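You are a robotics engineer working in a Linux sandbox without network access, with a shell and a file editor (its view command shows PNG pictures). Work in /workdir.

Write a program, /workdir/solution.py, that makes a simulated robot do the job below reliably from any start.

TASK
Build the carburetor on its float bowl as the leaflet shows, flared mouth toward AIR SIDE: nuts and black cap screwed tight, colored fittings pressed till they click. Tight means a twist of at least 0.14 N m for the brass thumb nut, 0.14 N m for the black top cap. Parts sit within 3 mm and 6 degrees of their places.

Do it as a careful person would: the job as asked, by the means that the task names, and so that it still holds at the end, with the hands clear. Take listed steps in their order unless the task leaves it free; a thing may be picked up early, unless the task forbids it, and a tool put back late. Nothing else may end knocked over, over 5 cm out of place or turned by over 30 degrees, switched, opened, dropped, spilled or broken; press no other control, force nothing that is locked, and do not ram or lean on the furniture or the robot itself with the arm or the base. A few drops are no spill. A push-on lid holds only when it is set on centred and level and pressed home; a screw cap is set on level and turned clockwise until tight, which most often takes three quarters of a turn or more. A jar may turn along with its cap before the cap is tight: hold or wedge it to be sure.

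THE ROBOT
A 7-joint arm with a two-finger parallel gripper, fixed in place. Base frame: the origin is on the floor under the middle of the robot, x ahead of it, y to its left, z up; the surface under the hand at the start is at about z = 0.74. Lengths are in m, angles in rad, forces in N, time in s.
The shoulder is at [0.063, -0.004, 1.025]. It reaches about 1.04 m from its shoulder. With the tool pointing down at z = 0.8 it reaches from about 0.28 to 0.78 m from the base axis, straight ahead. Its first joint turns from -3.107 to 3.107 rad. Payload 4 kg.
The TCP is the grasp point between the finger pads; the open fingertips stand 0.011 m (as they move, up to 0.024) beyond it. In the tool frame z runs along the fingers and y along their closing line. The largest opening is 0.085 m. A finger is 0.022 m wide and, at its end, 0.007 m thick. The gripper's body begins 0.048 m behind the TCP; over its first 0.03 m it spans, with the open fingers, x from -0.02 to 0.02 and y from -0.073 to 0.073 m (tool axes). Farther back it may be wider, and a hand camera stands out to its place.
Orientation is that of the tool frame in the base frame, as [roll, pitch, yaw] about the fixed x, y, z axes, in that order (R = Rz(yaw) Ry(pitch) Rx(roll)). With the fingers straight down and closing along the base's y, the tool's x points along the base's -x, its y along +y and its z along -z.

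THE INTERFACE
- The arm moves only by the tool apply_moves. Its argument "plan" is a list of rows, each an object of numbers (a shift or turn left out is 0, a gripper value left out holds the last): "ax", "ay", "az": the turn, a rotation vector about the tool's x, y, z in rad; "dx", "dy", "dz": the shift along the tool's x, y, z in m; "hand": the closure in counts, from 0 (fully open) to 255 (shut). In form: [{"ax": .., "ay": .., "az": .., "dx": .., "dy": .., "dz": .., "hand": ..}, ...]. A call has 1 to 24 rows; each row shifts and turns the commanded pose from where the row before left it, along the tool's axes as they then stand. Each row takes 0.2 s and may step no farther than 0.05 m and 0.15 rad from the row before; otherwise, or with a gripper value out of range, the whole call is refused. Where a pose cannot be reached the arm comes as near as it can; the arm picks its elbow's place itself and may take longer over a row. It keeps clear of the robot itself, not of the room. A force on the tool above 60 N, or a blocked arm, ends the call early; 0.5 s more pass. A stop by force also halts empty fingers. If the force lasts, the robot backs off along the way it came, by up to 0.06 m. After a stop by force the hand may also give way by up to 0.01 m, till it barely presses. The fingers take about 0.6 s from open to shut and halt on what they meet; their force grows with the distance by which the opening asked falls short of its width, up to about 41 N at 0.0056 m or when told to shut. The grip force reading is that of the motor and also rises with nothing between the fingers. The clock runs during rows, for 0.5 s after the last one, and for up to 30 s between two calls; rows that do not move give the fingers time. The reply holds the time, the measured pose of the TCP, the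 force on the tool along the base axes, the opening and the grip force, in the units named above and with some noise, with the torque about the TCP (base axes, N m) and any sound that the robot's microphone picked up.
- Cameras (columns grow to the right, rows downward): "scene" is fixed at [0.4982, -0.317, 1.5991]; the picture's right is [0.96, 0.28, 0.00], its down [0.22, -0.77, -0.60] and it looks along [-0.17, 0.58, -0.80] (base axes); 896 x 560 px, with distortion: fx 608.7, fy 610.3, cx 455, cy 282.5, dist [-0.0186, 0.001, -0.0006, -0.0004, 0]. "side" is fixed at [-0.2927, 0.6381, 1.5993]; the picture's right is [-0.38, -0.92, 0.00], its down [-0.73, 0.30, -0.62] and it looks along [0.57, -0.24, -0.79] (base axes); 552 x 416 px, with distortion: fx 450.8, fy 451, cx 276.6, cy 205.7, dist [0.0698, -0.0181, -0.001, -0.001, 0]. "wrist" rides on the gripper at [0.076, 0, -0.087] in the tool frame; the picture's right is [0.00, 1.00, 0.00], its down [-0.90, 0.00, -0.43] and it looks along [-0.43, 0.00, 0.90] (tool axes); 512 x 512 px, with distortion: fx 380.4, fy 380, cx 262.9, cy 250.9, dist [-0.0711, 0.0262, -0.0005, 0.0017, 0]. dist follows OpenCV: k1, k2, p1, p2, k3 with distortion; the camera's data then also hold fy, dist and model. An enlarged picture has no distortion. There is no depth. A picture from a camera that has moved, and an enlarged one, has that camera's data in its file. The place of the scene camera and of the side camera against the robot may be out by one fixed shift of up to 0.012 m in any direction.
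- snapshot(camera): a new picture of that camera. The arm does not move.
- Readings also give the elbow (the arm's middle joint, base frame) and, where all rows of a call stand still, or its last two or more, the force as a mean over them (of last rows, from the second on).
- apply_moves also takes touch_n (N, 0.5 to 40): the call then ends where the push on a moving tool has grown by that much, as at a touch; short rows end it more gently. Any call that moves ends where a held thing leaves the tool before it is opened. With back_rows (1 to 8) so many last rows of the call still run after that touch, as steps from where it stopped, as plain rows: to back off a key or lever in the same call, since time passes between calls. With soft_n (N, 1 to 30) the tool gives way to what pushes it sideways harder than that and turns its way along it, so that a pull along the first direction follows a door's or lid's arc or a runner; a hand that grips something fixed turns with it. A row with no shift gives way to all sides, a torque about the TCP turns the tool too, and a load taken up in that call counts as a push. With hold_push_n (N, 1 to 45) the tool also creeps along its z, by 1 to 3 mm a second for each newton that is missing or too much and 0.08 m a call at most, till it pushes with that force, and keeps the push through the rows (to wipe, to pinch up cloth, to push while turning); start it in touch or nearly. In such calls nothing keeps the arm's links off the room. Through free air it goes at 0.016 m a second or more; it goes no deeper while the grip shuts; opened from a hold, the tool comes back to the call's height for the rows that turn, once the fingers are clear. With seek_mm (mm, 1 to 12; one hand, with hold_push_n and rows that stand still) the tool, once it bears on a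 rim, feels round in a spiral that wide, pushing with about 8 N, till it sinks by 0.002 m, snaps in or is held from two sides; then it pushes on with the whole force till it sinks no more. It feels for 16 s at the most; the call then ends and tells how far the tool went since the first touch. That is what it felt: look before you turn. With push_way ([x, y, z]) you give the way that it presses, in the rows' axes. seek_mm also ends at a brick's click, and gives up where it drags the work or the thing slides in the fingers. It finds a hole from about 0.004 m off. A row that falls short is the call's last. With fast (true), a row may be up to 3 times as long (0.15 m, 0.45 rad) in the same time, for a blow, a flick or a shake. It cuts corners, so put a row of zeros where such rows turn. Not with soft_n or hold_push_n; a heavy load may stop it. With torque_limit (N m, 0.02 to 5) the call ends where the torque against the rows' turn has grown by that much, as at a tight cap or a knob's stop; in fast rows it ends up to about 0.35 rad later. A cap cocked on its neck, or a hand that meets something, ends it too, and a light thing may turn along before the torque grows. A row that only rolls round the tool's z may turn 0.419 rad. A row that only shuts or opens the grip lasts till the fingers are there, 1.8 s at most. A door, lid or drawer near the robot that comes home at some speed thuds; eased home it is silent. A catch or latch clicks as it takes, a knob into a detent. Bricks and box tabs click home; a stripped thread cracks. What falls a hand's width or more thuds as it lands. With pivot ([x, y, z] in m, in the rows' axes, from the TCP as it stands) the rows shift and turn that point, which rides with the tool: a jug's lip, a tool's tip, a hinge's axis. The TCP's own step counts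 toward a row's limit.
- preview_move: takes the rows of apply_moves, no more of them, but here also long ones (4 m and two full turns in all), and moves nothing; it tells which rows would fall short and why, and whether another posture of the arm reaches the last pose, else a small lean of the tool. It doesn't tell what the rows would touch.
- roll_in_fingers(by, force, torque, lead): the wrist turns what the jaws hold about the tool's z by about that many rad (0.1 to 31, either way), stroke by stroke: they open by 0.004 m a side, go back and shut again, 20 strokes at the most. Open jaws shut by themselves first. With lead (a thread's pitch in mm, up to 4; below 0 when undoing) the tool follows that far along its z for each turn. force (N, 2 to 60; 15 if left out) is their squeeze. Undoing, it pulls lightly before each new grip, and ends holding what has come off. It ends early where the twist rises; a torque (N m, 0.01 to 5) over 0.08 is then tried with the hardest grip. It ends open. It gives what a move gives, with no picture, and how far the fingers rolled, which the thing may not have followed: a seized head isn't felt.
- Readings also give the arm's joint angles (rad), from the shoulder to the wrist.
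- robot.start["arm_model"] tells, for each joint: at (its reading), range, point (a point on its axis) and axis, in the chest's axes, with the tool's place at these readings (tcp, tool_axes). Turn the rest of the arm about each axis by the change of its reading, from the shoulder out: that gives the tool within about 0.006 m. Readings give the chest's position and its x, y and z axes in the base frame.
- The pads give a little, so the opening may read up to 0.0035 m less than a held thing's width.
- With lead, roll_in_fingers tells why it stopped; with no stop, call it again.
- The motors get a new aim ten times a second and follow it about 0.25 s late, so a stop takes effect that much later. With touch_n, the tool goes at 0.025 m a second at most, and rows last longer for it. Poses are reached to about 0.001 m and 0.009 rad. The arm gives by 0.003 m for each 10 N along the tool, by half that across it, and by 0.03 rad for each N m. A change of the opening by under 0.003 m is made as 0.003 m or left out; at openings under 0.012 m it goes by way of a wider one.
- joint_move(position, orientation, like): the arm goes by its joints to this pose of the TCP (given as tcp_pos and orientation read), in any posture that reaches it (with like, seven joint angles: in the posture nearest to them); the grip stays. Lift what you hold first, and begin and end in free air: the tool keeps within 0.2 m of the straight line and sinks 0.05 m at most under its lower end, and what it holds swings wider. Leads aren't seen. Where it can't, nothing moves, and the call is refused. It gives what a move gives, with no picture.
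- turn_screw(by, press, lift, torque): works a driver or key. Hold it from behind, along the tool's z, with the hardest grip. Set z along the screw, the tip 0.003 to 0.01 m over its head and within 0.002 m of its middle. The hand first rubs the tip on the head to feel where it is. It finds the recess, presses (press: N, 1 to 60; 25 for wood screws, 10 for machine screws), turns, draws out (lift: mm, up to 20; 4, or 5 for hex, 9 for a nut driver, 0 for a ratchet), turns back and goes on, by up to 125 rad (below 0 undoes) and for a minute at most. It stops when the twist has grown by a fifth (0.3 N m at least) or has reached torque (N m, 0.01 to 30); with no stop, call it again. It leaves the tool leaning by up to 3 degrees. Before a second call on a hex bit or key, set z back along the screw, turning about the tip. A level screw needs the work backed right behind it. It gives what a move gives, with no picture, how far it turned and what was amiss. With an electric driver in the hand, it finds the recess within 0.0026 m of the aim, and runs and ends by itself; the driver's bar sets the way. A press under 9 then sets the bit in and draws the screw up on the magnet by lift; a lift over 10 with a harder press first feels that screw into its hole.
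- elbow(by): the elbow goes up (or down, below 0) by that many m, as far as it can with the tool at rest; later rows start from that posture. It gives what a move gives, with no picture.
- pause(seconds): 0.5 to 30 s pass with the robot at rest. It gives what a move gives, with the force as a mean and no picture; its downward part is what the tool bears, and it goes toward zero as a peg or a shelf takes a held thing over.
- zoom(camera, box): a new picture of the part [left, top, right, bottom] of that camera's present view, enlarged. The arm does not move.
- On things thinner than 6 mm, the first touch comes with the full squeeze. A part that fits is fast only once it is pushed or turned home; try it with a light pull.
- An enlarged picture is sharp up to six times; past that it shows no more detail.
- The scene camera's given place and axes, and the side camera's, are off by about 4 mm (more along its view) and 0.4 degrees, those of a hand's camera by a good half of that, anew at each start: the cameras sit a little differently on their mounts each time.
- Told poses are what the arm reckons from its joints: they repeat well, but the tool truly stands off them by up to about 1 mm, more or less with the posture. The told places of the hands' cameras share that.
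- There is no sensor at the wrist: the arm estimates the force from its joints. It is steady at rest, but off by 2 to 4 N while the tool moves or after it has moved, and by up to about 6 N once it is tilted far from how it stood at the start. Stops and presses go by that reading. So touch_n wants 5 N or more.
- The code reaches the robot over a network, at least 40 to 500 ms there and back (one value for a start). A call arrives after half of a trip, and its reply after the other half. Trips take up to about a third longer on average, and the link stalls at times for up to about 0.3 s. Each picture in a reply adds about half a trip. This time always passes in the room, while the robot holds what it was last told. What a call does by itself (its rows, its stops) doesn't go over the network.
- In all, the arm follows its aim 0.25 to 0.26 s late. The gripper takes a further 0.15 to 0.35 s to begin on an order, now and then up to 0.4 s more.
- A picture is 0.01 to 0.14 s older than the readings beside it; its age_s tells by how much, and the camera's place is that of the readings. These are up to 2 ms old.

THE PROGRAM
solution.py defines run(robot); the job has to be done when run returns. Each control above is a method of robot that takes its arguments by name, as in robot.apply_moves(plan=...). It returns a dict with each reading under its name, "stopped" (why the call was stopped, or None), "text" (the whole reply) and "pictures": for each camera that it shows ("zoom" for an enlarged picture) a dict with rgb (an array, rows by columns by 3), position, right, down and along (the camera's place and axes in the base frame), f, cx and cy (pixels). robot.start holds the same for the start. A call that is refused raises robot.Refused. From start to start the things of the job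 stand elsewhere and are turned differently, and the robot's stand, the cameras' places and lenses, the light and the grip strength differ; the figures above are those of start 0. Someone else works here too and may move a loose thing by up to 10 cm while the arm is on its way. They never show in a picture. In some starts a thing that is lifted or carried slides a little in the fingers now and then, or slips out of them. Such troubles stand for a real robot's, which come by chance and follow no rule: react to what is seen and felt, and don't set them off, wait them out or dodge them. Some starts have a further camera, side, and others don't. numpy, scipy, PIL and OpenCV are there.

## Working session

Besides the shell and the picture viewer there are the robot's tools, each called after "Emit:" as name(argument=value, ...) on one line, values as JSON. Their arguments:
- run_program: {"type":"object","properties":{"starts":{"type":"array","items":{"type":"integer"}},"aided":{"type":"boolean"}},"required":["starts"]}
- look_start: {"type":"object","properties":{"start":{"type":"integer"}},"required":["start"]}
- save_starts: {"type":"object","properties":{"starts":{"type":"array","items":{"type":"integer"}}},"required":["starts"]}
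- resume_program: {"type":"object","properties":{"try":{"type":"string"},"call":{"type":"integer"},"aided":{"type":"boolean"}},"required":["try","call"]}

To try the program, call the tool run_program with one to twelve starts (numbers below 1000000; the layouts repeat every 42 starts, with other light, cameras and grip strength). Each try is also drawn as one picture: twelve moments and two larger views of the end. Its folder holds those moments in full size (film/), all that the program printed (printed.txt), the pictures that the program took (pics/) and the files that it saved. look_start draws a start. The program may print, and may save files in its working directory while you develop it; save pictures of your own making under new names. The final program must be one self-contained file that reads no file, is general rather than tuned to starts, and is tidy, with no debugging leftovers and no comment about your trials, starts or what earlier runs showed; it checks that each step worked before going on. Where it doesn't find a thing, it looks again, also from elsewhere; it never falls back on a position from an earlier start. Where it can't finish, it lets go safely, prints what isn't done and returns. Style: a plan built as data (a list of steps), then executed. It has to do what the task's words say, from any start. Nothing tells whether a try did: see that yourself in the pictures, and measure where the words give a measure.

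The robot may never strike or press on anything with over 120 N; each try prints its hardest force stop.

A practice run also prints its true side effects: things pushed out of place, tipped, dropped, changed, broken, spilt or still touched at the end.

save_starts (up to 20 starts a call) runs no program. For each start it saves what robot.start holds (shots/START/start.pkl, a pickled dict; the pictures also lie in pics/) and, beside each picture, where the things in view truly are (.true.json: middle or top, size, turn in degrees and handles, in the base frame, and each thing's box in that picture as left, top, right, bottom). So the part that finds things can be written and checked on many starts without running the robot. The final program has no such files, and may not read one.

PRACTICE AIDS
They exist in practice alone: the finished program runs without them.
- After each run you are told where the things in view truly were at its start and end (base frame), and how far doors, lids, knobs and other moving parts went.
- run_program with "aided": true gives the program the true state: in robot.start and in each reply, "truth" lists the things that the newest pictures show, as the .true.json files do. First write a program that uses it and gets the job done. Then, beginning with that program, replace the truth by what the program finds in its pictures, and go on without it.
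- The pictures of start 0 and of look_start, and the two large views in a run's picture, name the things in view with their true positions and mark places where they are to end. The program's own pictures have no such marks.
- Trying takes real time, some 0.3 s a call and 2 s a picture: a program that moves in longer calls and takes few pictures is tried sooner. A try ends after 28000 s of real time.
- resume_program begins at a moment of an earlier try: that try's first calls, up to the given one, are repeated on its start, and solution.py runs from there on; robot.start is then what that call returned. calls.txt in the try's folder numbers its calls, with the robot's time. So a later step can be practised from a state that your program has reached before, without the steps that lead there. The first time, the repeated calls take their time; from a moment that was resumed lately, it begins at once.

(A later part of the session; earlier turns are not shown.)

```bash
cd /workdir; cat dev/src/80_builder.py
```

```text
# ------------------------------------------------------------------ the work

TOUCH, BEARING, FIRM_PINCH, HARDEST_PRESS, TIGHT = 6, 22, 35, 50, 0.14
SEATED = np.array([3 * MM, 6 * DEG, 5.5 * DEG])
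FEELING_ROUND = np.vstack([np.zeros((2, 3)), 1.2 * MM * circle(Z, 5), 2.4 * MM * circle(Z, 8)])


class Builder(Finder):
    """Carries out the steps of the plan."""

    def __init__(self, robot):
        super().__init__(robot)
        self.gripped, self.plainness = None, 1.0

    def measure_hold(self, view):
        """Measure how the held part sits in the fingers, in which it may have slid down or swung."""
        part, across = self.held, view.tool[:3, 1]
        down = unit(across[2] * across - Z)
        axes, pads = np.c_[np.cross(across, down), across, down], put(view.tool, (fingertip(self.grip) - 5 * MM) * Z)
        expected = view.tool @ inv(self.gripped)
        spins, rocks = part.kind is BODY, part.kind is VENT or self.grip < 8 * MM
        part.pose, met = fit(part.kind.shape, expected, [view], (0.6, 0.5, 2, 0.5 + 4 * rocks, 1.2, 0.5 + 2 * spins), axes)
        needed = max(met + 0.15, 0.8 * self.plainness)
        slips = product((0, 3, 7, 12), (0, -8, 8, -20, 20), (0, -5, 5) if spins else (0,))
        for slid, angle, turn in slips if met < 0.8 * self.plainness else ():
            guess = shift(slid * MM * down) @ about(pads, across, angle * DEG) @ expected @ turned(Z, turn * DEG)
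            T, share = fit(part.kind.shape, guess, [view], (1.5, 0.5, 3, 1 + 4 * rocks, 6, 1 + 2 * spins), axes)
            if share - 0.004 * abs(angle) > needed:
                part.pose, met, needed = T, share, share
        self.hold = inv(part.pose) @ view.tool
        change = untwist(inv(expected) @ part.pose)
        self.note("hold", round(float(met), 2), untwist(inv(view.tool) @ part.pose @ self.gripped) / np.repeat((MM, DEG), 3))
        if norm(change[:3]) > 2 * MM or norm(change[3:]) > 3 * DEG:
            self.gripped = self.hold

    def pick(self, thing, grasp):
        arm = self.arm
        self.spread(grasp.width + SPARE)
        self.travel(backed(thing.pose @ grasp.pose, HOVER))
        self.confirm(thing)
        self.moved(arm.slide(backed(thing.pose @ grasp.pose, 0.6 * HOVER)))
        for _ in range(2):
            if not arm.slide(thing.pose @ grasp.pose, 3 * MM, touch_n=TOUCH):
                break
        self.plainness = self.confirm(thing)
        off = put(inv(arm.tool), thing.middle) - put(inv(grasp.pose), thing.kind.shape.middle)
        self.note("off", off / MM)
        if norm(off) > 4 * MM:
            raise Lost(f"the fingers did not get round the {thing.kind.name}")
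        arm.jaws(grasp.width - grasp.give - thing.kind.squeeze * MM)
        if not -grasp.give - 5 * MM < arm.width - grasp.width < 5 * MM:
            arm.jaws(grasp.width + SPARE)
            raise Lost(f"the fingers missed the {thing.kind.name}")
        self.held, self.grip = thing, arm.width
        self.hold = self.gripped = shift(grasp.pose[:3, :3] @ (off * (-1, 0, -1))) @ grasp.pose
        for T in self.planner.way_out(thing, arm.aim):
            self.moved(arm.slide(T, 6 * MM))
        self.measure_hold(self.camera.look(thing.corners))

    def line_up(self, place):
        """Bring the held part just over its place; gives its pose there, and how far over that it is to be let go."""
        part, space = self.held, Space(self.scene, self.held)
        ways = (self.planner.delivery(replace(place, drop=place.drop + more * MM), self.hold, self.grip, space, margin * MM)
                for margin, more in ((2, 0), (0.8, 0), (0.8, 2), (0, 2)))
        seat, height = next(filter(None, ways), (None, None))
        if seat is None:
            raise Trouble(f"there is no room to put the {part.kind.name} in its place")
        self.travel(raised(seat @ self.hold, place.entry + 15 * MM))
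        planned = seat
        for gap in (4 * MM, 2 * MM):
            view = self.camera.look(np.vstack([part.corners, ball(seat[:3, 3] + place.entry * Z, 30 * MM)]))
            self.measure_hold(view)
            if place.onto:
                known = place.onto.pose
                self.measure(place.onto, [view], 0.6, (1.5, 1, 0.7, 0.5))
                seat, place.onto.pose = place.onto.pose @ inv(known) @ planned, known
                self.note("onto", (seat - planned)[:3, 3] / MM)
            self.moved(self.arm.slide(raised(seat @ self.hold, place.entry + gap), 5 * MM))
        return seat, height

    def over(self, seat):
        """How far the held part is over its seat."""
        return (self.arm.tool @ inv(self.hold) - seat)[2, 3]

    def lower(self, place):
        """Bring the held part down into its place, feeling round for it if it catches; gives its pose there."""
        arm, part = self.arm, self.held
        seat, height = self.line_up(place)
        for tried, aside in enumerate(FEELING_ROUND):
            def tool(over):
                return shift(aside) @ raised(seat @ self.hold, over)

            if tried:
                self.moved(arm.slide(raised(arm.tool, 5 * MM)))
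                self.measure_hold(self.camera.look(part.corners))
                self.moved(arm.slide(tool(self.over(seat))))
            for push, aim in ((TOUCH, height or -2 * MM), (2 * TOUCH, height - 7 * MM)):
                arm.slide(tool(aim), 1.5 * MM, touch_n=push)
                self.moved(None)
                self.note("over", self.over(seat) / MM)
                if self.over(seat) < max(height, place.stop) + 2.5 * MM:
                    if push > TOUCH:
                        arm.slide(tool(max(self.over(seat), height)))
                    if tried and place.onto and part.kind.peg and self.inspect(part, raised(seat, self.over(seat)), 0)[0] > 4 * MM:
                        raise Trouble(f"the {part.kind.name} went beside its hole")
                    return seat
        raise Trouble(f"the {part.kind.name} does not go into its place")

    def let_go(self, T):
        arm, part = self.arm, self.held
        arm.jaws(self.grip + 8 * MM)
        part.pose, part.score, self.held = T, 1, None
        self.moved(arm.slide(backed(arm.aim, 45 * MM), 8 * MM))

    def set_aside(self):
        """Put the held part down on a free spot of the table, at rest if it can be, else as it hangs in the fingers."""
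        arm, part, shape = self.arm, self.held, self.held.kind.shape
        self.moved(arm.slide(raised(arm.aim, 0.07)))
        spots, space = self.planner.free_spots(part, 0.55), Space(self.scene, part)
        places = [Place(shift(spot) @ AROUND @ rest, drop=MM) for rest, spot in product(part.kind.rests, spots)]
        for spot in spots:
            T = pose(pointing(arm.outward(spot))) @ inv(self.hold)
            low = min(lowest(shape, T), lowest(releasing_shape(self.grip), T @ self.hold) - MM)
            places.append(Place((shift(spot - np.r_[put(T, shape.middle)[:2], low]) @ T)[None], drop=MM))
        for place in places:
            if self.planner.delivery(place, self.hold, self.grip, space, MM):
                return self.let_go(self.lower(place))

    def press(self, part):
        """Push a fitting home with the tips of the shut fingers, harder and harder till it clicks."""
        arm = self.arm
        arm.jaws(0)
        T = self.planner.fingertips_on(part)
        self.travel(raised(T, 15 * MM))
        idle = arm.force[2]
        arm.slide(raised(T, -3 * MM), 1.5 * MM, touch_n=TOUCH)
        for _ in range(16):
            push, off = arm.force[2] - idle, (arm.tool - T)[:3, 3]
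            self.note("pressed", off / MM, arm.force, arm.sounds)
            if self.clicked() or push > HARDEST_PRESS or norm(off[:2]) > 3 * MM or off[2] < -4 * MM:
                break
            if arm.follow([shift((*-off[:2], -3.5 * MM)) @ arm.aim]):
                break
        self.moved(arm.follow(straight(arm.aim, T, 8 * MM) + straight(T, raised(T, 45 * MM), 15 * MM)))
        return self.clicked() or push > HARDEST_PRESS

    def clicked(self):
        return any(word in str(self.arm.sounds) for word in ("snap", "click"))

    def let_twist(self):
        """Turn on a little, open the fingers and turn on again; gives the torque that went with the grip."""
        arm, torques = self.arm, []
        for number, angle in enumerate((10, 3, 3, 1, 1, 1)):
            if number == 3:
                arm.jaws(self.grip + 7 * MM)
            arm.follow([arm.aim @ turned(Z, angle * DEG)])
            torques.append(arm.torque[2])
        self.note("twist", np.mean(torques[:3]) - np.mean(torques[3:]), np.array(torques) * 100)
        return np.mean(torques[:3]) - np.mean(torques[3:])

    def arc_here(self, T):
        """The free turn of the hand at this place that begins nearest to how it is turned now: its first pose and its angle."""
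        space = Space(self.scene, self.held)
        for margin in (2 * MM, 0.5 * MM):
            for first, angle in self.planner.arcs(T, self.grip, space, margin):
                if between(first[:3, 0], self.arm.aim[:3, 0]) < 25 * DEG:
                    return first, angle - 5 * DEG
        raise Trouble(f"there is no room to turn the {self.held.kind.name}")

    def bear_round(self, seat, start, arc):
        """Turn a nut on with the fingertips bearing on its rim, which twists it harder than a weak pinch does."""
        arm, opening = self.arm, 15 * MM
        top = raised(start, self.held.kind.shape.top + fingertip(opening) - (start - seat)[2, 3])
        for _ in range(2):
            arm.slide(raised(arm.aim, (top - arm.aim)[2, 3] + 6 * MM), 10 * MM)
            arm.aim = arm.tool
            arm.jaws(opening)
            arm.roll_back(raised(top, 4 * MM))
            idle = arm.force[2]
            for depth in range(4, 20, 3):
                if arm.force[2] - idle < BEARING:
                    arm.follow([raised(top, -depth * MM)] * 2)
            self.note("bearing", arm.force, arm.width / MM, (arm.tool - top)[:3, 3] / MM)
            arm.follow([arm.aim @ turned(Z, turn) for turn in np.linspace(0, arc, 2 + int(arc / 0.25))])
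            self.note("borne", arm.force, arm.width / MM, (arm.tool - top)[:3, 3] / MM)
        arm.slide(raised(arm.aim, (top - arm.aim)[2, 3] + 6 * MM), 10 * MM)

    def screw(self, seat, pitch):
        """Turn the held part home, stroke by stroke, till the mean twist of six strokes shows it tight; tells whether it did."""
        arm, part, hold = self.arm, self.held, self.hold
        grip = part.kind.grips[0]
        deep = pose(pointing(0), ((grip.zone[1] - grip.bite - 1) * MM + fingertip(self.grip)) * Z)
        start, full_arc = self.arc_here(seat @ deep)
        arc = full_arc - between(start[:3, 0], arm.aim[:3, 0])
        first = height = self.over(seat)
        twists = []
        while True:
            nearly_home = height < pitch * arc / (2 * np.pi) + 0.5 * MM
            angle = arc - 19 * DEG * nearly_home
            starting, height = height > first - MM, max(height - pitch * angle / (2 * np.pi), 0)
            low = raised(seat, height - (1.5 if starting else 0.4) * MM)
            turns = np.linspace(0, angle, 2 + int(angle / (0.14 if starting else 0.3)))
            arm.follow([low @ turned(Z, -turn) @ hold for turn in turns], torque_limit=0.4)
            if nearly_home:
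                weak = part.kind is NUT and arm.pinch < FIRM_PINCH
                twists.append(self.let_twist())
                tight = len(twists) >= 6 and min(np.mean(twists[-6:]), np.mean(twists[-3:])) > TIGHT
                if tight or len(twists) == 30:
                    if weak:
                        self.bear_round(seat, start, full_arc)
                    return tight
            else:
                arm.jaws(self.grip + 7 * MM)
            hold, arc = inv(seat) @ start, full_arc
            arm.roll_back(raised(seat, height) @ hold)
            arm.jaws(0 if part.kind is NUT or len(twists) >= 12 else self.grip - part.kind.squeeze * MM)
            self.moved(None)

    def square_up(self, part, seat):
        """Push on a float's inner face with the edges of both fingertips, which turns it square on its pin."""
        arm, opening, lean = self.arm, 20 * MM, 32 * DEG
        out = unit((seat - self.scene.the(BOWL).pose)[:3, 3] * (1, 1, 0))
        along, across = -np.cos(lean) * Z - np.sin(lean) * out, np.cos(lean) * out - np.sin(lean) * Z
        edge = seat[:3, 3] + (FLOAT.shape.top - 3 * MM) * Z - 15.5 * MM * out
        point = edge - fingertip(opening) * along - 11 * MM * across
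        space = Space(self.scene, part)
        tools = [pose(np.c_[x, np.cross(along, x), along], point) for x in (across, -across)]
        tools = [T for T in tools
                 if space.clear([raised(T, 8 * MM), raised(T, 35 * MM)], hand_shape(opening), 2 * MM) and arm.reaches(T)[0]]
        if tools:
            T = tools[arm.solve(tools)[1].argmin()]
            self.spread(opening)
            self.travel(raised(T, 35 * MM))
            self.moved(arm.slide(raised(T, 6 * MM)))
            arm.slide(T, MM, touch_n=1.5 * TOUCH)
            arm.slide(shift(4 * MM * out) @ arm.aim, 0.7 * MM, touch_n=1.5 * TOUCH)
            self.note("squared", (arm.tool - T)[:3, 3] @ out / MM, (arm.tool - T)[2, 3] / MM, arm.force)
            self.moved(arm.follow([raised(T, MM), raised(T, 8 * MM), raised(T, 35 * MM)]))

    def inspect(self, part, seat, count):
        """Measure a part that should be on its seat, in so many further views.

        Gives how far its top is off, how far it leans and how far it is turned, or inf if it does not show there.
        """
        kind, top = part.kind, shift(part.kind.shape.top * Z)
        views = [self.camera.look(part.corners)] + (self.views_of(part.corners, count, 0.18 + kind.shape.reach) if count else [])
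        play = 0.7 if len(views) == 1 else 2
        fits = [fit(kind.shape, raised(seat, height * MM) @ turned(Z, turn * DEG), views,
                    (play, play, 3, 2 * play, 2 * play, 6 * bool(kind.sides)), screens=self.screens(part)) + (height,)
                for height, turn in product((0, 4, 8, 14, 20), (0, -7, 7) if kind is FLOAT else (0,))]
        part.pose, met, _ = max(fits, key=lambda entry: entry[1] - 0.005 * entry[2])
        off = untwist(inv(seat @ top) @ part.pose @ top)
        self.note("check", round(float(met), 2), off / np.repeat((MM, DEG), 3))
        return np.array([norm(off[:3]), norm(off[3:5]), abs(off[5])]) if met > 0.5 else np.full(3, np.inf)

    def mount(self, step, place):
        """Put the held part in its place and fasten it."""
        self.arm.sounds.clear()
        part, seat = self.held, self.lower(place)
        fast = step.way == "screw" and self.screw(seat, step.pitch * MM)
        self.let_go(seat)
        self.finish(step, part, seat, fast)

    def finish(self, step, part, seat, fast=False):
        """Press or square up a part that is on its seat, as the step asks, and make sure that it sits there."""
        if step.way == "press":
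            fast = self.clicked() or self.press(part) or self.press(part)
        allowed = 2 * SEATED if fast else SEATED
        off = self.inspect(part, seat, 2 * (step.kind in (FLOAT, BODY)))
        for _ in range(3 * (step.way == "square")):
            if off[0] < 2 * allowed[0] and off[2] > 2.5 * DEG:
                self.square_up(part, seat)
                off = self.inspect(part, seat, 2)
        if (off > allowed).any():
            part.pose = seat
            off = self.inspect(part, seat, 3)
        if (off > allowed).any():
            raise Trouble(f"the {step.kind.name} does not sit in its place")
        part.pose, part.loose = part.pose if step.kind is BODY else seat, False
        if step.way in ("screw", "press") and not fast:
            print(f"Not sure that this is fast: {step.name}")

    def do(self, step):
        """Bring a part to its seat, by way of other places if it has to be taken anew; after trouble, begin again."""
        part, troubles = None, 0
        for _ in range(16):
            try:
                part = self.find(step.kind, part)
                for seat in self.planner.seat(step).poses if step.way == "set" else ():
                    if cKDTree(put(seat, step.kind.shape.corners)).query(part.corners)[0].max() < 2.5 * MM:
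                        return self.finish(step, part, seat)
                move = self.planner.next_move(part, step)
                if not move:
                    raise (Hopeless if troubles > 1 else Trouble)(f"there is no room to take the {step.kind.name}")
                grasp, place = move
                self.note("grasp", grasp.key, grasp.give)
                self.pick(part, grasp)
                if place.onto and place.onto.kind is step.onto:
                    return self.mount(step, place)
                self.let_go(self.lower(place))
            except Hopeless:
                raise
            except (Trouble, self.robot.Refused) as trouble:
                print(f"{step.name}: {trouble}")
                self.note("trouble", trouble)
                troubles += 1
                self.free_hand()
                if troubles == 8 or self.held:
                    break
        raise Trouble(f"the {step.kind.name} could not be mounted")

    def free_hand(self):
        """Put down what the hand holds, and draw it back."""
        for _ in range(3):
            with suppress(Trouble, self.robot.Refused):
                self.moved(None)
                if self.held:
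                    self.set_aside()
        self.arm.slide(backed(self.arm.aim, 45 * MM), 10 * MM)

    def stand_clear(self):
        self.free_hand()
        with suppress(Trouble):
            self.travel(pose(pointing(self.heading), 0.42 * level(self.heading) + (self.scene.table + 0.33) * Z))


def run(robot):
    builder, left = Builder(robot), list(PLAN)
    try:
        builder.survey()
        while left:
            builder.do(left[0])
            print(f"Done: {left.pop(0).name}")
    except (Trouble, robot.Refused) as trouble:
        print(f"Stopped: {trouble}. Not done: {'; '.join(step.name for step in left)}.")
    builder.stand_clear()
```

```bash
cd /workdir; cat dev/src/25_kinds.py dev/src/70_finder.py
```

```text
@dataclass
class Grip:
    """Where the fingers can take a part (mm): its width, the stretch of its axis that has this width,
    how much of that the pads had best cover, the closing line (None: any), how far behind the
    fingertips the part had best lie, and where the place is beside its axis."""
    width: float
    zone: tuple
    bite: float
    across: np.ndarray = None
    depth: float = 4
    at: tuple = (0, 0)


@dataclass(eq=False)
class Kind:
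    """A sort of thing. sides: how often it looks the same in a turn about its axis (0: round)."""
    name: str
    shape: Shape
    colour: str
    sides: int = 0
    tilts: tuple = ((0, 0),)
    grips: tuple = ()
    peg: float = 0
    reversible: bool = False
    squeeze: float = 8
    sure: float = 0.62

    @cached_property
    def rests(self):
        """Its poses at rest on a level top, with its middle over the origin."""
        rests = []
        for about_x, about_y in self.tilts:
            T = turned(Y, about_y * DEG) @ turned(X, about_x * DEG)
            rests.append(shift(-np.r_[put(T, self.shape.middle)[:2], put(T, self.shape.corners)[:, 2].min()]) @ T)
        return rests


@dataclass(eq=False)
class Thing:
    kind: Kind
    pose: np.ndarray
    score: float = 0
    loose: bool = True

    @property
    def middle(self):
        return put(self.pose, self.kind.shape.middle)

    @property
    def corners(self):
        return put(self.pose, self.kind.shape.corners)

    def covers(self, point):
        return (abs(put(inv(self.pose), point)[:2]) < self.kind.shape.corners[:, :2].max(0)).all()


UPRIGHT, LYING, UPENDED = (0, 0), (0, 90), (0, 180)
BOWL = Kind("float bowl", bowl_shape(), "wood", 2)
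RACK = Kind("rack", rack_shape(), "teak", 2)
CRADLE = Kind("cradle", cradle_shape(), "teak", 2)
STAND = Kind("leaflet stand", stand_shape(), "steel", 1)
FLOAT = Kind("float", float_shape(), "black", 2, (UPRIGHT, LYING, (90, 0)),
             (Grip(24, (0, 24), 8, X), Grip(42, (0, 24), 8, Y)), reversible=True)
GASKET = Kind("gasket", gasket_shape(), "mint", 2, (UPRIGHT,),
              tuple(Grip(width, (0, 3), 3, Y, 8, at) for width, *at in ((56, 0, 0), (20, 55, 0), (20, -55, 0), (6, 0, 25), (6, 0, -25))),
              reversible=True, squeeze=2, sure=0.45)
BODY = Kind("carburetor body", body_shape(), "steel", 1, (UPRIGHT,), (Grip(41, (46, 68), 15, X),), sure=0.45)
NUT = Kind("thumb nut", nut_shape(), "brass", 0, (UPRIGHT, LYING, UPENDED), (Grip(22, (9, 30), 12),))
INLET = Kind("white fuel inlet", inlet_shape(), "steel", 0, (LYING,), (Grip(14, (9, 23), 8),), 9)
CHOKE = Kind("blue choke plunger", choke_shape(), "blue", 0, ((0, 92), UPENDED), (Grip(16, (13, 25), 9),), 9)
VENT = Kind("yellow vent cap", vent_shape(), "brass", 0, ((0, 84), UPENDED), (Grip(17, (14, 25), 8),), 9)
SLIDE = Kind("throttle slide", slide_shape(), "dusk", 0, (UPRIGHT, LYING), (Grip(32, (0, 58), 15),), sure=0.45)
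NEEDLE = Kind("jet needle", needle_shape(), "brass", 0, ((0, 86),), (Grip(10, (54.5, 66), 7),), 25, sure=0.45)
SPRING = Kind("slide spring", spring_shape(), "wire", 0, (UPRIGHT, LYING), (Grip(20, (0, 23), 8),), reversible=True)
CAP = Kind("black top cap", cap_shape(), "black", 0, (UPRIGHT, LYING), (Grip(48, (0, 25), 11),), squeeze=2.5)
BOOT = Kind("red cable boot", boot_shape(), "red", 0, (UPRIGHT, LYING), (Grip(16, (0, 16), 10),))


@dataclass
class Step:
    """One step of the leaflet. Lengths are in mm.

    seat: the part's place on the thing that it goes onto. entry: how far over its seat it first meets that thing.
    stop: how far over its seat it comes to rest until it is pressed or screwed. drop: how far over its seat
    it may be let go. lean: how far the hand may lean (degrees). pitch: of its thread.
    """
    name: str
    way: str
    kind: Kind
    onto: Kind
    seat: tuple
    entry: float
    stop: float = 0
    drop: float = 0
    lean: float = 30
    pitch: float = 0


def in_boss(boss):
    return *boss[:2], boss[2] - 9


PLAN = [
    Step("first float on its pin", "square", FLOAT, BOWL, (PINS[0], 0, 24), entry=28, drop=20),
    Step("second float on its pin", "square", FLOAT, BOWL, (PINS[1], 0, 24), entry=28, drop=20),
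    Step("gasket over the studs", "set", GASKET, BOWL, (0, 0, 52), entry=22, drop=10),
    Step("body over the studs", "set", BODY, BOWL, (0, 0, 55), entry=19),
    Step("first thumb nut", "screw", NUT, BOWL, (STUDS[0], 0, 59.5), entry=14.5, stop=6, lean=0, pitch=1),
    Step("second thumb nut", "screw", NUT, BOWL, (STUDS[1], 0, 59.5), entry=14.5, stop=6, lean=0, pitch=1),
    Step("white inlet in the side boss", "press", INLET, BODY, in_boss(INLET_BOSS), entry=9, stop=1, drop=4, lean=45),
    Step("blue choke in the rear boss", "press", CHOKE, BODY, in_boss(CHOKE_BOSS), entry=9, stop=1, drop=4, lean=45),
    Step("yellow vent in the front boss", "press", VENT, BODY, in_boss(VENT_BOSS), entry=9, stop=1, drop=4, lean=45),
    Step("slide in the tower", "set", SLIDE, BODY, (0, 0, 12), entry=66, drop=35),
    Step("needle in the slide", "set", NEEDLE, BODY, (0, 0, 10), entry=60, drop=30),
    Step("spring in the slide", "set", SPRING, BODY, (0, 0, 64.5), entry=14, drop=8),
    Step("black cap on the tower", "screw", CAP, BODY, (0, 0, 68.7), entry=10, stop=6, lean=0, pitch=2),
    Step("red boot on the cap", "press", BOOT, CAP, (0, 0, 25.5), entry=11, stop=2, drop=4, lean=60),
]


# ------------------------------------------------------------ finding things

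SURVEY = [(0, 0), (-25, 0), (-50, 0), (-40, 1), (-15, 1), (15, 1), (40, 1), (50, 0), (25, 0)]
LIKELY, REACHES = 0.35, (4, 3, 2, 1.5, 1, 0.7, 0.5)
SEARCH_ORDER = [GASKET, BODY, FLOAT, VENT, NUT, CAP, BOOT, CHOKE, INLET, NEEDLE, SPRING, SLIDE]


def ball(point, radius):
    return point + radius * np.vstack([np.eye(3), -np.eye(3)])


class Lost(Trouble):
    """A part is not where it was."""


class Hopeless(Trouble):
    """Trying again would not help."""


class Finder:
    """Moves the hand about and keeps the scene up to date."""

    def __init__(self, robot):
        self.robot, self.arm, self.scene = robot, Arm(robot), Scene(robot.start["tcp_pos"])
        self.camera, self.planner = Camera(self.arm), Planner(self.arm, self.scene)
        self.held, self.hold, self.grip, self.heading = None, None, 0.0, 0.0

    # ---- moving

    def hand(self):
        return hand_shape(round(max(self.arm.width, self.arm.opening), 3))

    def moved(self, stopped):
        """Check a move through free air."""
        if self.held:
            self.held.pose = self.arm.tool @ inv(self.hold)
            if self.arm.width < self.grip - 5 * MM or self.arm.pinch < 5:
                part, self.held = self.held, None
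                part.score = 0
                raise Lost(f"the {part.kind.name} slipped out of the fingers")
        if stopped:
            raise Trouble(f"the arm was stopped: {stopped}")

    def travel(self, goal):
        for T in self.planner.route(goal, self.hand(), self.held, self.hold):
            self.moved(self.arm.go(T))
            if norm(self.arm.force) > 20:
                raise Trouble("the hand met something on its way")

    def spread(self, opening):
        """Set the empty fingers, higher up if there is no room for that here."""
        space = Space(self.scene)
        for _ in range(4):
            if not space.clear([self.arm.aim], hand_shape(opening), 5 * MM):
                self.moved(self.arm.slide(raised(self.arm.aim, 0.03)))
        self.arm.jaws(opening)

    # ---- looking

    def screens(self, thing):
        return [(other.kind.shape, other.pose) for other in self.scene.others(thing)
                if norm(other.middle - thing.middle) < 0.1 + other.kind.shape.reach]

    def views_of(self, points, count, distance):
        """Enlarged pictures of the points, from sides that differ."""
        middle, space, hand = points.mean(0), Space(self.scene), self.hand()
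        choices = list(product(np.arange(-150, 151, 30) * DEG, (-0.2, 0, 0.2, 0.445, 0.7, 0.95), (0, 0.05, 0.12)))
        tools = np.array([self.camera.gaze(middle, self.arm.outward(middle) + turn, lean, distance + more)
                          for turn, lean, more in choices])
        rays = (tools @ self.camera.mount)[:, :3, 2]
        cost = self.arm.solve(tools)[1] + 4 * np.array(choices)[:, 2] + 0.5 * abs(between(rays, -Z) - 0.45)
        round_about = space.points - middle
        round_about = round_about[(norm(round_about) > norm(points - middle).max() + 3 * MM) & (norm(round_about) < distance)]
        cost += [3 * (norm(np.cross(round_about[round_about @ ray < 0], ray)) < 12 * MM).any() for ray in rays]
        views, fresh = [], 1 - 0.1 * between(tools[:, :3, 0], self.arm.tool[:3, 0])
        while len(views) < count and np.isfinite(cost.min()):
            k = (cost - fresh).argmin()
            cost[k] = np.inf
            if not space.clear([tools[k]], hand, 0.015):
                continue
            self.travel(tools[k])
            views.append(self.camera.look(points))
            apart = between(rays, rays[k]) + 0.3 * between(tools[:, :3, 0], tools[k, :3, 0])
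            fresh = apart if len(views) == 1 else np.minimum(fresh, apart)
        return views

    def sweep(self, aside=0.0, out=0.0):
        """Pictures of the whole table from high above."""
        views = []
        for turn, far in SURVEY:
            heading = self.heading + (turn + aside) * DEG
            T = self.camera.gaze(level(heading) * (0.55 + 0.25 * far + out) + self.scene.table * Z, heading,
                                 0.445 + 0.3 * far + out, 0.5 + 0.05 * far)
            if self.scene.things:
                self.travel(T)
            else:
                self.moved(self.arm.go(T))
            views.append(self.camera.look())
        self.camera.tone = self.scene.find_table(views)
        for view in views:
            view.tone = self.camera.tone
        return views

    def fixed_views(self):
        views = [View(self.robot.snapshot(camera=name)["pictures"][name]) for name in self.robot.start["pictures"] if name != "wrist"]
        for view in views:
            view.tone = self.scene.find_table([view])
        return views

    def measure(self, thing, views, slack=4, reaches=REACHES):
        """Fit a thing at rest to the views; gives the share of its edges that were met."""
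        upright = thing.kind.sides == 0 and abs(thing.pose[2, 2]) > 0.9
        tilt = 1.2 * bool(upright and thing.kind.peg)
        thing.pose, met = fit(thing.kind.shape, thing.pose, views, (slack, slack, 0.4, tilt, tilt, 0 if upright else 2.5 * slack),
                              screens=self.screens(thing), reaches=reaches)
        return met

    def sight(self, kind, views, others):
        """Likely places of a thing of this kind, judged by colour and by edges, the best first."""
        found = [thing for thing in self.scene.spot(kind, views, others)[:8] if thing.score > 0.2]
        merits = [thing.score * (1 + self.measure(thing, views, reaches=(4, 3, 2, 1.5))) for thing in found]
        return [found[k] for k in np.argsort(merits)[::-1]]

    def add(self, kind, views):
        found = self.sight(kind, views, self.scene.things)
        if not found:
            return None
        self.scene.things.append(found[0])
        if kind is GASKET and found[0].pose[2, 3] > self.scene.table + 7 * MM and not self.scene.the(CRADLE):
            self.scene.things.append(Thing(CRADLE, raised(found[0].pose, -CRADLE_TOP * MM), loose=False))
        return found[0]

    def calibrate(self, bowl):
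        """Measure the bowl, the table's height and the camera's error together; then see which side has the label."""
        views = self.views_of(bowl.corners, 7, 0.25)
        for widest in (12, 6, 20, 6):
            bowl.pose, met = fit(BOWL.shape, bowl.pose, views, (5, 5, 3, 0, 0, 3), mount=self.camera.error,
                                 reaches=np.r_[np.linspace(widest, 2, 15), 1.5, 1, 1, 0.7, 0.5, 0.5])
            if met > 0.8:
                break
        if met < 0.6:
            raise Trouble("the float bowl could not be measured")
        self.scene.table = bowl.pose[2, 3]
        shades = []
        for T in (bowl.pose, bowl.pose @ turned(Z, np.pi)):
            label, wood = (put(T, grid(xs, [-45], np.arange(7, 16, 2)) * MM) for xs in (np.arange(-28, 29), np.r_[-70:-40, 40:70]))
            facing = [view for view in views if unit(view.pose[:3, 3] - label.mean(0)) @ T[:3, 1] < -0.08]
            shade = [np.median(view.sample(view.tint[..., 2], view.pixels(label)))
                     - np.median(view.sample(view.tint[..., 2], view.pixels(wood))) for view in facing]
            shades.append(np.median(shade) if shade else -0.3)
        if shades[1] < shades[0]:
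            bowl.pose = bowl.pose @ turned(Z, np.pi)
        self.note("shades", shades)

    def note(self, *words):
        pass

    def survey(self):
        scene = self.scene
        for name, picture in self.robot.start["pictures"].items():
            if name != "wrist":
                scene.find_table([View(picture)])
        self.heading = heading_of(scene.top[norm(scene.top[:, :2]) < 0.9].mean(0))
        self.arm.slide(raised(self.arm.aim, 0.05))
        views = self.sweep()
        fixed = self.fixed_views()
        bowl = self.add(BOWL, views)
        if not bowl:
            raise Trouble("the float bowl was not found")
        bowl.loose = False
        scene.carve([(view, 6 * MM) for view in views] + [(view, 20 * MM) for view in fixed])
        self.calibrate(bowl)
        for view in views:
            view.pose = view.told @ twist(self.camera.error)
        for _ in range(2):
            scene.things += filter(None, [scene.find_stand(views + fixed, views)])
        rack = self.add(RACK, views)
        if rack:
            rack.loose = False
            if rack.pose[:3, 0] @ bowl.pose[:3, 0] < 0:
                rack.pose = rack.pose @ turned(Z, np.pi)
        for kind in SEARCH_ORDER:
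            for _ in range(sum(step.kind is kind for step in PLAN)):
                self.add(kind, views)
        scene.carve([(view, 6 * MM) for view in views] + [(view, 20 * MM) for view in fixed])

    def examine(self, thing):
        """Look at a loose part closely and mend its pose and its score."""
        kind, others, before = thing.kind, self.scene.others(thing), thing.score
        views = self.views_of(ball(thing.middle, kind.shape.reach + 8 * MM), 2, 0.18 + kind.shape.reach)
        if not views:
            thing.score = 0
            return
        poses = [thing.pose] + [guess.pose for guess in self.scene.match_at(views[0], views[0].pixels(thing.middle), kind, others)]
        poses += [swung(T, kind.shape, np.pi) for T in poses if kind.sides == 1 or kind.sides == 0 and abs(T[2, 2]) < 0.9]
        scores = []
        for T in poses:
            thing.pose = T
            met = self.measure(thing, views)
            shows_hole = kind is FLOAT and abs(T[2, 2]) > 0.9  # on its side, a float has the same outline
            scores.append((met * self.scene.likeness(thing, views, others) * (1 + 0.09 * shows_hole), met, thing.pose))
        score, met, thing.pose = max(scores, key=lambda entry: entry[0])
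        thing.score = max(score, 0.85 * before * met)
        self.note("examine", kind.name, [(round(float(s), 2), round(float(m), 2), round(T[2, 2], 1)) for s, m, T in scores][:6], score, met)
        if met < 0.75:
            self.examine_perched(thing, max(met + 0.15, 0.65))

    def examine_perched(self, thing, needed):
        """See if a part leans or lies on something: a pose like that is taken if it meets the needed share of edges."""
        shape, others = thing.kind.shape, self.scene.others(thing)
        views = self.views_of(ball(thing.middle + 15 * MM * Z, shape.reach + 25 * MM), 3, 0.19 + shape.reach)
        for T in perches(thing, views, others) if len(views) > 1 else ():
            guess = Thing(thing.kind, T)
            guess.pose, met = fit(shape, T, views, (3, 3, 3, 6, 6, 6), screens=self.screens(thing), reaches=REACHES)
            score = met * self.scene.likeness(guess, views, others)
            self.note("perched", score, met, guess.pose[2, 2], (guess.middle[2] - self.scene.table) / MM)
            if met > needed and score > LIKELY and lowest(shape, guess.pose) > self.scene.table - 3 * MM:
                thing.pose, thing.score, needed = guess.pose, max(score, thing.score), met

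    def candidates(self, kind, known):
        """Places where a loose part of this kind may be: where it was, round about there, and all over the table."""
        scene, tried = self.scene, []
        looks = [partial(self.sweep, aside, out) for aside, out in ((0, 0), (12, -0.08), (-12, 0.05))]
        if known:
            looks.insert(0, partial(self.views_of, ball(np.r_[known.middle[:2], scene.table], 0.15), 2, 0.33))
            scene.things = scene.others(known)
            if known.score:
                yield known
        self.spread(WIDEST)
        for look in looks:
            views = look()
            for others in (scene.things, [thing for thing in scene.things if not thing.loose]):
                new = (thing for thing in self.sight(kind, views, others)
                       if all(norm(thing.middle - place) > 0.015 for place in tried))
                for thing in islice(new, 2):
                    tried.append(thing.middle)
                    yield thing

    def find(self, kind, known):
        """A loose part of this kind, measured from close by; at best the known one."""
        scene, seen = self.scene, []
        loose = [thing for thing in scene.things if thing.kind is kind and thing.loose]
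        known = known or max(loose, key=lambda thing: thing.score, default=None)
        for thing in self.candidates(kind, known):
            seen.append(thing)
            with scene.supposing(thing):
                self.examine(thing)
            if thing.score > kind.sure:
                break
        best = max(seen, key=lambda thing: thing.score, default=None)
        if not best or best.score < LIKELY:
            raise Hopeless(f"the {kind.name} was not found")
        for thing in seen:
            if thing.score > LIKELY and not scene.loose_at(thing):
                scene.enter(thing)
        scene.enter(best)
        if best is not known:
            scene.clutter = scene.clutter[norm((scene.clutter - best.middle)[:, :2]) > kind.shape.reach + 0.02]
        return best

    def confirm(self, thing):
        """Measure a part once more from where the hand is; gives the share of its edges that were met."""
        view, before = self.camera.look(thing.corners), thing.pose
        met = self.measure(thing, [view], 1.5, (2, 1.5, 1, 0.7, 0.5))
        self.note("confirm", round(float(met), 2), (thing.middle - put(before, thing.kind.shape.middle)) / MM)
        if met < 0.4:
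            thing.pose = before
            raise Lost(f"the {thing.kind.name} is no longer at its place")
        return met
```

```bash
cd /workdir; cat dev/src/20_shapes.py dev/src/30_arm.py; cat dev/exp/drop.py; cat dev/mk.py
```

```text
# ---------------------------------------------------------------- the parts

STUDS, PINS = (-64, 64), (-16, 16)
INLET_BOSS, CHOKE_BOSS, VENT_BOSS = (28, -20, 44), (0, 36, 60), (0, -38, 60)
RACK_HOLES, RACK_TOP, CRADLE_TOP = (-90, -30, 30, 90), 30, 14


def bowl_shape():
    s = Shape().block("wood", (-80, -45, 0), (80, 45, 18)).frame(80, 45, 18)
    s.line((-30, -45.1, 3.4), (30, -45.1, 3.4)).line((-30, -45.1, 3.4), (-30, -45.1, 18)).line((30, -45.1, 3.4), (30, -45.1, 18))
    for k, stud, pin in zip((-1, 1), STUDS, PINS):
        s.block("steel", (-34, k * 25.6, 18), (34, k * 27.4, 51.5)).block("steel", (k * 32.6, -27, 18), (k * 34.6, 27, 51.5))
        s.block("steel", (k * 34, -9.1, 45), (k * 72.5, 9.1, 51.2))
        s.line((k * 35, -9.1, 51.2), (k * 72.5, -9.1, 51.2), (k * 72.5, 9.1, 51.2), (k * 35, 9.1, 51.2))
        s.line((-30, k * 27.4, 51.5), (30, k * 27.4, 51.5)).line((-30, k * 25.6, 51.5), (30, k * 25.6, 51.5))
        s.line((k * 32.6, -23, 51.5), (k * 32.6, 23, 51.5))
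        s.lathe("steel", (2.95, 52), (2.95, 72.5), (2, 74), at=(stud, 0)).ring((stud, 0, 74), 2)
        s.lathe("steel", (1.5, 24), (1.5, 50), at=(pin, 0))
        for side in (-1, 1):
            s.line(*[np.array((k * 68, side * 34, 24)) + 5.6 * level((30 + 60 * n) * DEG) for n in range(7)])
    return s.block("steel", (-33, -26, 18), (33, 26, 23))


def rack_shape():
    s = Shape().block("teak", (-115, -15, 0), (115, 15, RACK_TOP)).frame(114.6, 14.6, RACK_TOP)
    for x in RACK_HOLES:
        s.ring((x, 0, RACK_TOP), 4.2)
    return s


def cradle_shape():
    s = Shape().block("teak", (-30, -40, 0), (30, 40, 4))
    for k in (-1, 1):
        s.block("teak", (k * 22, -40, 0), (k * 28, 40, CRADLE_TOP))
        s.line(*[(k * x, y, CRADLE_TOP) for x, y in ((22, 40), (28, 40), (28, -40), (22, -40), (22, 40))])
    return s


def stand_shape():
    s = Shape().plate("steel", (-210, -87, 2), (210, -87, 2), (210, 87, 2), (-210, 87, 2))
    for y in (-87, -83):
        s.plate("steel", (-210, y, 2), (210, y, 2), (210, y + 143, 270), (-210, y + 143, 270))
    for x in (-127, 127):
        s.plate("steel", (x, -82, 2), (x, 75, 2), (x, 14, 182))
    s.line((-210, -87, 2), (210, -87, 2)).line((-210, -80, 2), (-210, 87, 2), (210, 87, 2), (210, -80, 2))
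    return s.line((-210, -87, 2), (-210, 56, 270), (210, 56, 270), (210, -87, 2))


def float_shape():
    s = Shape().block("black", (-11.8, -20.7, 0.3), (11.8, 20.7, 23.8)).frame(11.8, 20.7, 23.7).frame(11.8, 20.7, 0.3)
    for x, y in product((-11.8, 11.8), (-20.7, 20.7)):
        s.line((x, y, 0.3), (x, y, 23.7))
    return s.rings((4.2, 0), (4.2, 24))


def gasket_shape():
    s = Shape()
    for k, stud in zip((-1, 1), STUDS):
        s.block("mint", (-35, k * 22, 0), (35, k * 28, 3)).block("mint", (k * 29, -28, 0), (k * 35, 28, 3))
        s.block("mint", (k * 34, -10, 0), (k * 75, 10, 3))
        for z in (0, 3):
            s.line(*[(k * x, k * y, z) for x, y in ((35, 28), (35, 10), (75, 10), (75, -10), (35, -10), (35, -28), (-35, -28))])
            s.ring((stud, 0, z), 3.7)
    return s.frame(29, 22, 0).frame(29, 22, 3)


def body_shape():
    s = Shape((17.86, 78)).block("steel", (-34.5, -27.4, 0), (34.5, 27.4, 4.8)).block("steel", (-74.5, -9.4, 0), (74.5, 9.4, 3.9))
    for k, stud in zip((-1, 1), STUDS):
        s.line(*[(k * x, k * y, 4.8) for x, y in ((34.5, 10), (34.5, 27.4), (-34.5, 27.4), (-34.5, 10))])
        s.line(*[(k * x, y, 3.9) for x, y in ((35, 9.4), (74.5, 9.4), (74.5, -9.4), (35, -9.4))]).ring((stud, 0, 3.9), 3.66)
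    s.lathe("steel", (20.5, 4), (20.5, 68), (18.85, 68), (18.85, 78)).rings((20.5, 68), (18.85, 78), (17.86, 78))
    for (x, y, z), radius, foot in ((INLET_BOSS, 6.75, 5), (CHOKE_BOSS, 7.65, 46), (VENT_BOSS, 7.65, 47)):
        s.lathe("steel", (radius, foot), (radius, z), at=(x, y)).rings((radius, z), (4.6, z), at=(x, y))
    s.cone("steel", (0, -50, 28), (0, -26, 28), 22, 18.5).cone("steel", (0, -26, 28), (0, 46, 28), 18.5, 18.5)
    return s.ring((0, -50, 28), 22, Y).ring((0, 46, 28), 18.5, Y)


def nut_shape():
    s = Shape().lathe("brass", (7.9, 0), (7.9, 9), (11, 9), (11, 30))
    return s.rings((7.8, 0.2), (11, 8.9), (10.9, 30))


def inlet_shape():
    s = Shape().lathe("steel", (2.6, 0), (3.6, 1), (3.6, 9), (7, 9), (7, 23), (3, 23), (3, 30), (4, 30), (2.8, 36))
    return s.rings((2.6, 0), (7, 9), (7, 22.5), (4, 30), (2.8, 36))


def choke_shape():
    s = Shape().lathe("brass", (2.6, 0), (3.6, 1), (3.6, 9), (6.8, 9), (6.8, 13)).lathe("blue", (8, 13), (8, 24.5), (6.7, 26))
    return s.rings((2.6, 0), (6.8, 9), (8, 13), (6.7, 26))


def vent_shape():
    s = Shape().lathe("brass", (2.6, 0), (3.6, 1), (3.6, 9), (7, 9), (7, 21), (8.5, 21), (8.5, 25))
    return s.rings((2.6, 0), (7, 9), (8.5, 21), (8.3, 25))


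def slide_shape():
    s = Shape((12.9, 58)).lathe("mirror", (15.9, 0), (15.9, 57)).lathe("dusk", (15.9, 57), (15.9, 58))
    return s.rings((2, 0), (15.9, 0), (15.9, 58), (12.9, 58), (12.9, 52.5), (3.5, 52.5))


def needle_shape():
    return Shape().lathe("brass", (1.35, 0), (1.35, 54.5), (5, 54.5), (5, 66)).rings((1, 0.3), (4.9, 54.7), (4.8, 65.7))


def spring_shape():
    s = Shape()
    for x, y, _ in 9 * circle(Z, 24):
        s.lathe("wire", (1.1, 0), (1.1, 23), at=(x, y), outlined=False)
    return s.lathe("air", (10.1, 0), (10.1, 22)).rings((10.1, 1), (10.1, 22.7), (8.5, 23))


def cap_shape():
    s = Shape().lathe("black", (23.8, 0), (23.8, 25)).lathe("brass", (4, 25), (4, 35), (3, 36))
    return s.rings((23.7, 0.7), (23.6, 25), (3, 36))


def boot_shape():
    return Shape().lathe("red", (8, 0), (8, 16), (4.1, 26.5), (3.4, 27)).rings((8, 0), (4.1, 26.5))


# ----------------------------------------------------------------- the arm

WIDEST = 85 * MM


def fingertip(opening):
    """How far the fingertips stand beyond the TCP."""
    return np.interp(opening / MM, (0, 22, 45, 65, 85), (24, 24.2, 22, 17.7, 11)) * MM


@cache
def hand_shape(opening):
    """Blocks round the fingers, the gripper, its camera and the wrist."""
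    half, tip = opening / 2 / MM, fingertip(opening) / MM
    hand = Shape()
    for side in (-1, 1):
        for wide, inner, outer, back, front in ((11, half, half + 7.5, tip - 38, tip),
                                                (8, half, half + 13, tip - 40, tip - 7),
                                                (14, half, half + 28, tip - 54, tip - 39),
                                                (20, 0, max(63, half + 32), -104, tip - 66),
                                                (20, half, half + 32, tip - 66, tip - 54)):
            hand.block(None, (-wide, side * inner, back), (wide, side * outer, front))
    hand.block(None, (-53, -17, -125), (98, 17, -84))
    hand.block(None, (0, -48, -165), (77, 48, -138))
    for x, y in ((47, 24), (24, 47), (40, 40)):
        hand.block(None, (-x, -y, -360), (x, y, -100))
    return hand


@cache
def releasing_shape(width):
    """The room that the hand needs to hold a part of this width and to let it go."""
    hand = Shape()
    hand.blocks = hand_shape(width).blocks[:10] + hand_shape(width + 7 * MM).blocks
    return hand


def pointing(heading, lean=0.0):
    """The tool pointing down with its camera toward heading and its fingers leaning that way."""
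    return spin(Z, heading) @ spin(Y, np.pi - lean) @ spin(Z, np.pi)


def straight(start, goal, step=0.045, turn=0.14):
    """Poses on the straight way from start to goal, without the start."""
    move = untwist(inv(start) @ goal)
    count = 1 + int(max(norm(move[:3]) / step, norm(move[3:]) / turn))
    return [start @ twist(move * (k + 1) / count) for k in range(count)]


class Arm:
    """The robot, with the pose that it was last told (aim) and the pose that it reads (tool)."""

    def __init__(self, robot):
        self.robot = robot
        model = robot.start["arm_model"]
        chest = pose(np.array(robot.start["chest axes"]).T, robot.start["chest position"])
        joints, tcp = put(chest, model["point"]), put(chest, model["tcp"])
        self.shoulder = np.r_[joints[0, :2], joints[1, 2]]
        self.links = norm(np.diff([self.shoulder, joints[3], joints[5], tcp], axis=0))
        self.limits = np.array(model["range"])
        self.sounds = []
        self.read(robot.start)
        self.aim, self.opening = self.tool, WIDEST

    def read(self, reply):
        self.sounds += filter(None, [reply.get("heard")])
        self.tool = pose(Rotation.from_euler("xyz", reply["orientation"]).as_matrix(), reply["tcp_pos"])
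        self.joints, self.width, self.pinch = np.array(reply["joint angles"]), reply["gripper_width"], reply["grasp_force"]
        self.force, self.torque = np.array(reply["ft_force"]), np.array(reply["torque"])
        return reply["stopped"]

    def outward(self, point):
        return heading_of(point - self.shoulder)

    def forward(self, q):
        upper = spin(Z, q[0]) @ spin(Y, q[1])
        fore = upper @ spin(Z, -q[2]) @ spin(Y, q[3])
        tool = fore @ spin(Z, -q[4]) @ spin(Y, q[5]) @ spin(Z, np.pi - q[6])
        return pose(tool, self.shoulder + self.links @ [upper[:, 2], fore[:, 2], tool[:, 2]])

    def solve(self, poses):
        """Joint angles with the elbow up for each pose, and how awkward they are (inf: out of reach)."""
        poses = np.reshape(poses, (-1, 4, 4))
        upper, fore, hand = self.links
        wrist = poses[:, :3, 3] - hand * poses[:, :3, 2] - self.shoulder
        span, out = norm(wrist), unit(wrist)
        q1 = np.arctan2(out[:, 1], out[:, 0])
        q2 = np.arccos(out[:, 2]) - np.arccos(np.clip((upper ** 2 + span ** 2 - fore ** 2) / (2 * upper * span), -1, 1))
        q4 = np.arccos(np.clip((span ** 2 - upper ** 2 - fore ** 2) / (2 * upper * fore), -1, 1))
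        rest = (spin(Z, q1) @ spin(Y, q2 + q4)).transpose(0, 2, 1) @ poses[:, :3, :3]
        q5 = -np.arctan2(rest[:, 1, 2], rest[:, 0, 2])
        q6 = np.arccos(np.clip(rest[:, 2, 2], -1, 1))
        q7 = wrap(np.pi - np.arctan2(rest[:, 2, 1], -rest[:, 2, 0]))
        q = np.stack([q1, q2, 0 * q1, q4, q5, q6, q7], 1)
        room = np.minimum(q - self.limits[:, 0], self.limits[:, 1] - q)
        cost = 2 * (np.maximum(0.7 - room, 0) ** 2).sum(1) + 0.1 * q5 ** 2 + 0.02 * q7 ** 2
        cost[(room.min(1) < 0.1) | (q4 < 0.25) | (q6 < 0.25) | (abs(q5) > 1.7) | (norm(wrist[:, :2]) < 0.17)] = np.inf
        return q, cost

    def swing(self, way):
        """The tool's poses as the arm goes by its joints from where it is through these poses."""
        joints, poses = np.vstack([self.joints, self.solve(way)[0]]), []
        error = (self.aim - self.forward(self.joints))[:3, 3]
        for a, b in zip(joints, joints[1:]):
            shares = np.linspace(0, 1, 3 + int(abs(b - a) @ (40, 40, 20, 30, 15, 15, 7)))[1:]
            poses += [shift(error * (1 - t)) @ self.forward(a + (b - a) * t) for t in shares]
            error = np.zeros(3)
        return poses

    def reaches(self, poses):
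        return np.isfinite(self.solve(poses)[1])

    def follow(self, path, **options):
        """Go through the poses; tells why the arm stopped, if it did."""
        for first in range(0, len(path), 24):
            part = path[first:first + 24]
            rows = [dict(zip(("dx", "dy", "dz", "ax", "ay", "az"), map(float, untwist(inv(a) @ b))))
                    for a, b in zip([self.aim] + part, part)]
            stopped = self.read(self.robot.apply_moves(plan=rows, **options))
            self.aim = part[-1]
            if stopped:
                self.aim = self.tool
                return stopped
        return None

    def slide(self, goal, step=0.02, **options):
        return self.follow(straight(self.aim, goal, step), **options)

    def roll_back(self, goal):
        """Go to a pose near by that lies back round the tool's own axis."""
        angle = (heading_of((inv(goal) @ self.aim)[:3, 0]) + 0.1) % (2 * np.pi) - 0.1
        way = [goal @ turned(Z, turn) for turn in np.linspace(angle, 0, 2 + int(angle / 0.4))]
        return self.follow(straight(self.aim, way[0]) + way[1:])

    def go(self, goal):
        """Go by the joints; tells why the arm stopped, if it did."""
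        angles, joints = Rotation.from_matrix(goal[:3, :3]).as_euler("xyz").tolist(), self.solve(goal)[0][0].tolist()
        try:
            stopped = self.read(self.robot.joint_move(position=goal[:3, 3].tolist(), orientation=angles, like=joints))
        except self.robot.Refused:
            way = [self.aim] + self.swing([goal])[1:-1:2] + [goal]
            return self.follow([T for a, b in zip(way, way[1:]) for T in straight(a, b)])
        self.aim = self.tool if stopped else goal
        return stopped

    def jaws(self, opening):
        self.opening = float(np.clip(opening, 0, WIDEST))
        self.read(self.robot.apply_moves(plan=[{"hand": round(255 * (1 - self.opening / WIDEST))}]))
# ---- drop experiment: every part is dropped once somewhere on its way
_travel, _do0, _inspect, _screw = Builder.travel, Builder.do, Builder.inspect, Builder.screw
DROP = dict(due=False, step=None)
def print(*a): log('# said', *a)
def truth_of(self, part, word):
    self.robot.snapshot(camera='scene'); B = self.scene.the(BOWL).pose
    for t in TAP.truth:
        if t['name'].split()[-1] == part.kind.name.split()[-1] and t['name'].split()[-2:] != (['top', 'cap'] if part.kind is VENT else ['vent', 'cap']):
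            log('#', word, t['name'], np.round(put(inv(B), t['centre'])[:2] / MM), 'from drop', np.round(norm((t['centre'] - DROP['at'])[:2]) / MM), 'z', [round((z - .74) * 1000) for z in t['foot_top_z']], 'tilt', t['tilt'])
def travel(self, goal):
    if not (self.held and DROP['due']): return _travel(self, goal)
    DROP['due'] -= 1; rng = np.random.default_rng(int(abs(TAP.start['pictures']['scene']['position'][0]) * 1e7) + DROP['step'] + 100 * DROP['due'])
    arm, part = self.arm, self.held
    way = self.planner.route(goal, self.hand(), part, self.hold); f = rng.uniform(*DROP_RANGE); asked = arm.opening
    legs = [len(arm.swing(way[:k + 1])) for k in range(len(way))]; path = arm.swing(way); i = min(int(max(f, 0) * len(path)), len(path) - 1)
    for T, n in zip(way, legs):
        if n <= i: arm.go(T)
    if f > 0: arm.go(path[i])
    ahead = path[min(i + 2, len(path) - 1)][:3, 3] - arm.aim[:3, 3]; d = arm.aim[:3, :3].T @ (unit(ahead * (1, 1, 0) + 1e-9) * min(norm(ahead), rng.uniform(0, .02))) * (f > 0)
    rows = [dict(dx=d[0], dy=d[1], dz=d[2], hand=round(255 * (1 - min(self.grip + 6 * MM, WIDEST) / WIDEST)))] * 3
    DROP['at'] = put(arm.tool @ inv(self.hold), part.kind.shape.middle)
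    arm.read(self.robot.apply_moves(plan=[{k: float(v) if k != 'hand' else v for k, v in r.items()} for r in rows])); arm.aim = arm.tool; arm.jaws(asked); self.robot.pause(seconds=2)
    log('# DROP', part.kind.name, 'f %.2f' % f, 'height %.0f' % ((DROP['at'][2] - .74) / MM), 'at', np.round(put(inv(self.scene.the(BOWL).pose), DROP['at'])[:2] / MM)); truth_of(self, part, 'landed'); save(self, 'drop%d' % TAP.n)
    self.moved('the held thing left the tool')
def do(self, step):
    n = PLAN.index(step); DROP.update(due=DROP_STEPS.get(n, 0), step=n)
    try: _do0(self, step); log('# RESULT ok', step.name)
    except Trouble as t:
        log('# RESULT FAILED', step.name, t); self.free_hand()
        if step.kind in (BODY, CAP): raise
def screw(self, seat, pitch): return True if self.held.kind is NUT else _screw(self, seat, pitch)
def inspect(self, part, seat, count): return np.zeros(3) if part.kind is NUT else _inspect(self, part, seat, count)
Builder.travel, Builder.do, Builder.inspect, Builder.screw = travel, do, inspect, screw
DROP_RANGE, DROP_STEPS = (0.0, 0.9), {2: 4, 4: 2, 5: 2}
"mk.py [-r RUN STEP] [-l LAST] [-x extra.py]"
import sys,glob,base64,pickle,zlib
a=sys.argv[1:]; src=''.join(open(f).read() for f in sorted(glob.glob('/workdir/dev/src/*.py')))
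state,first,last='',0,99
if '-r' in a:
    i=a.index('-r'); run=glob.glob('/workdir/runs/%s*'%a[i+1])[0]; first=int(a[i+2]) if a[i+2].isdigit() else 0; raw=open(run+('/step%02d.state'%first if a[i+2].isdigit() else '/%s.state'%a[i+2]),'rb').read(); state=base64.b64encode(raw).decode()
    print(run,'call',pickle.loads(zlib.decompress(raw))['n'])
if '-l' in a: last=int(a[a.index('-l')+1])
extra=open(a[a.index('-x')+1]).read() if '-x' in a else ''
open('/workdir/solution.py','w').write(src+'\n'+extra+open('/workdir/dev/dbg.py').read()+'SKIP = [%s]\n'%(a[a.index('-s')+1] if '-s' in a else '')+'FIRST, LAST, STATE = %d, %d, %r\n'%(first,last,state))
```

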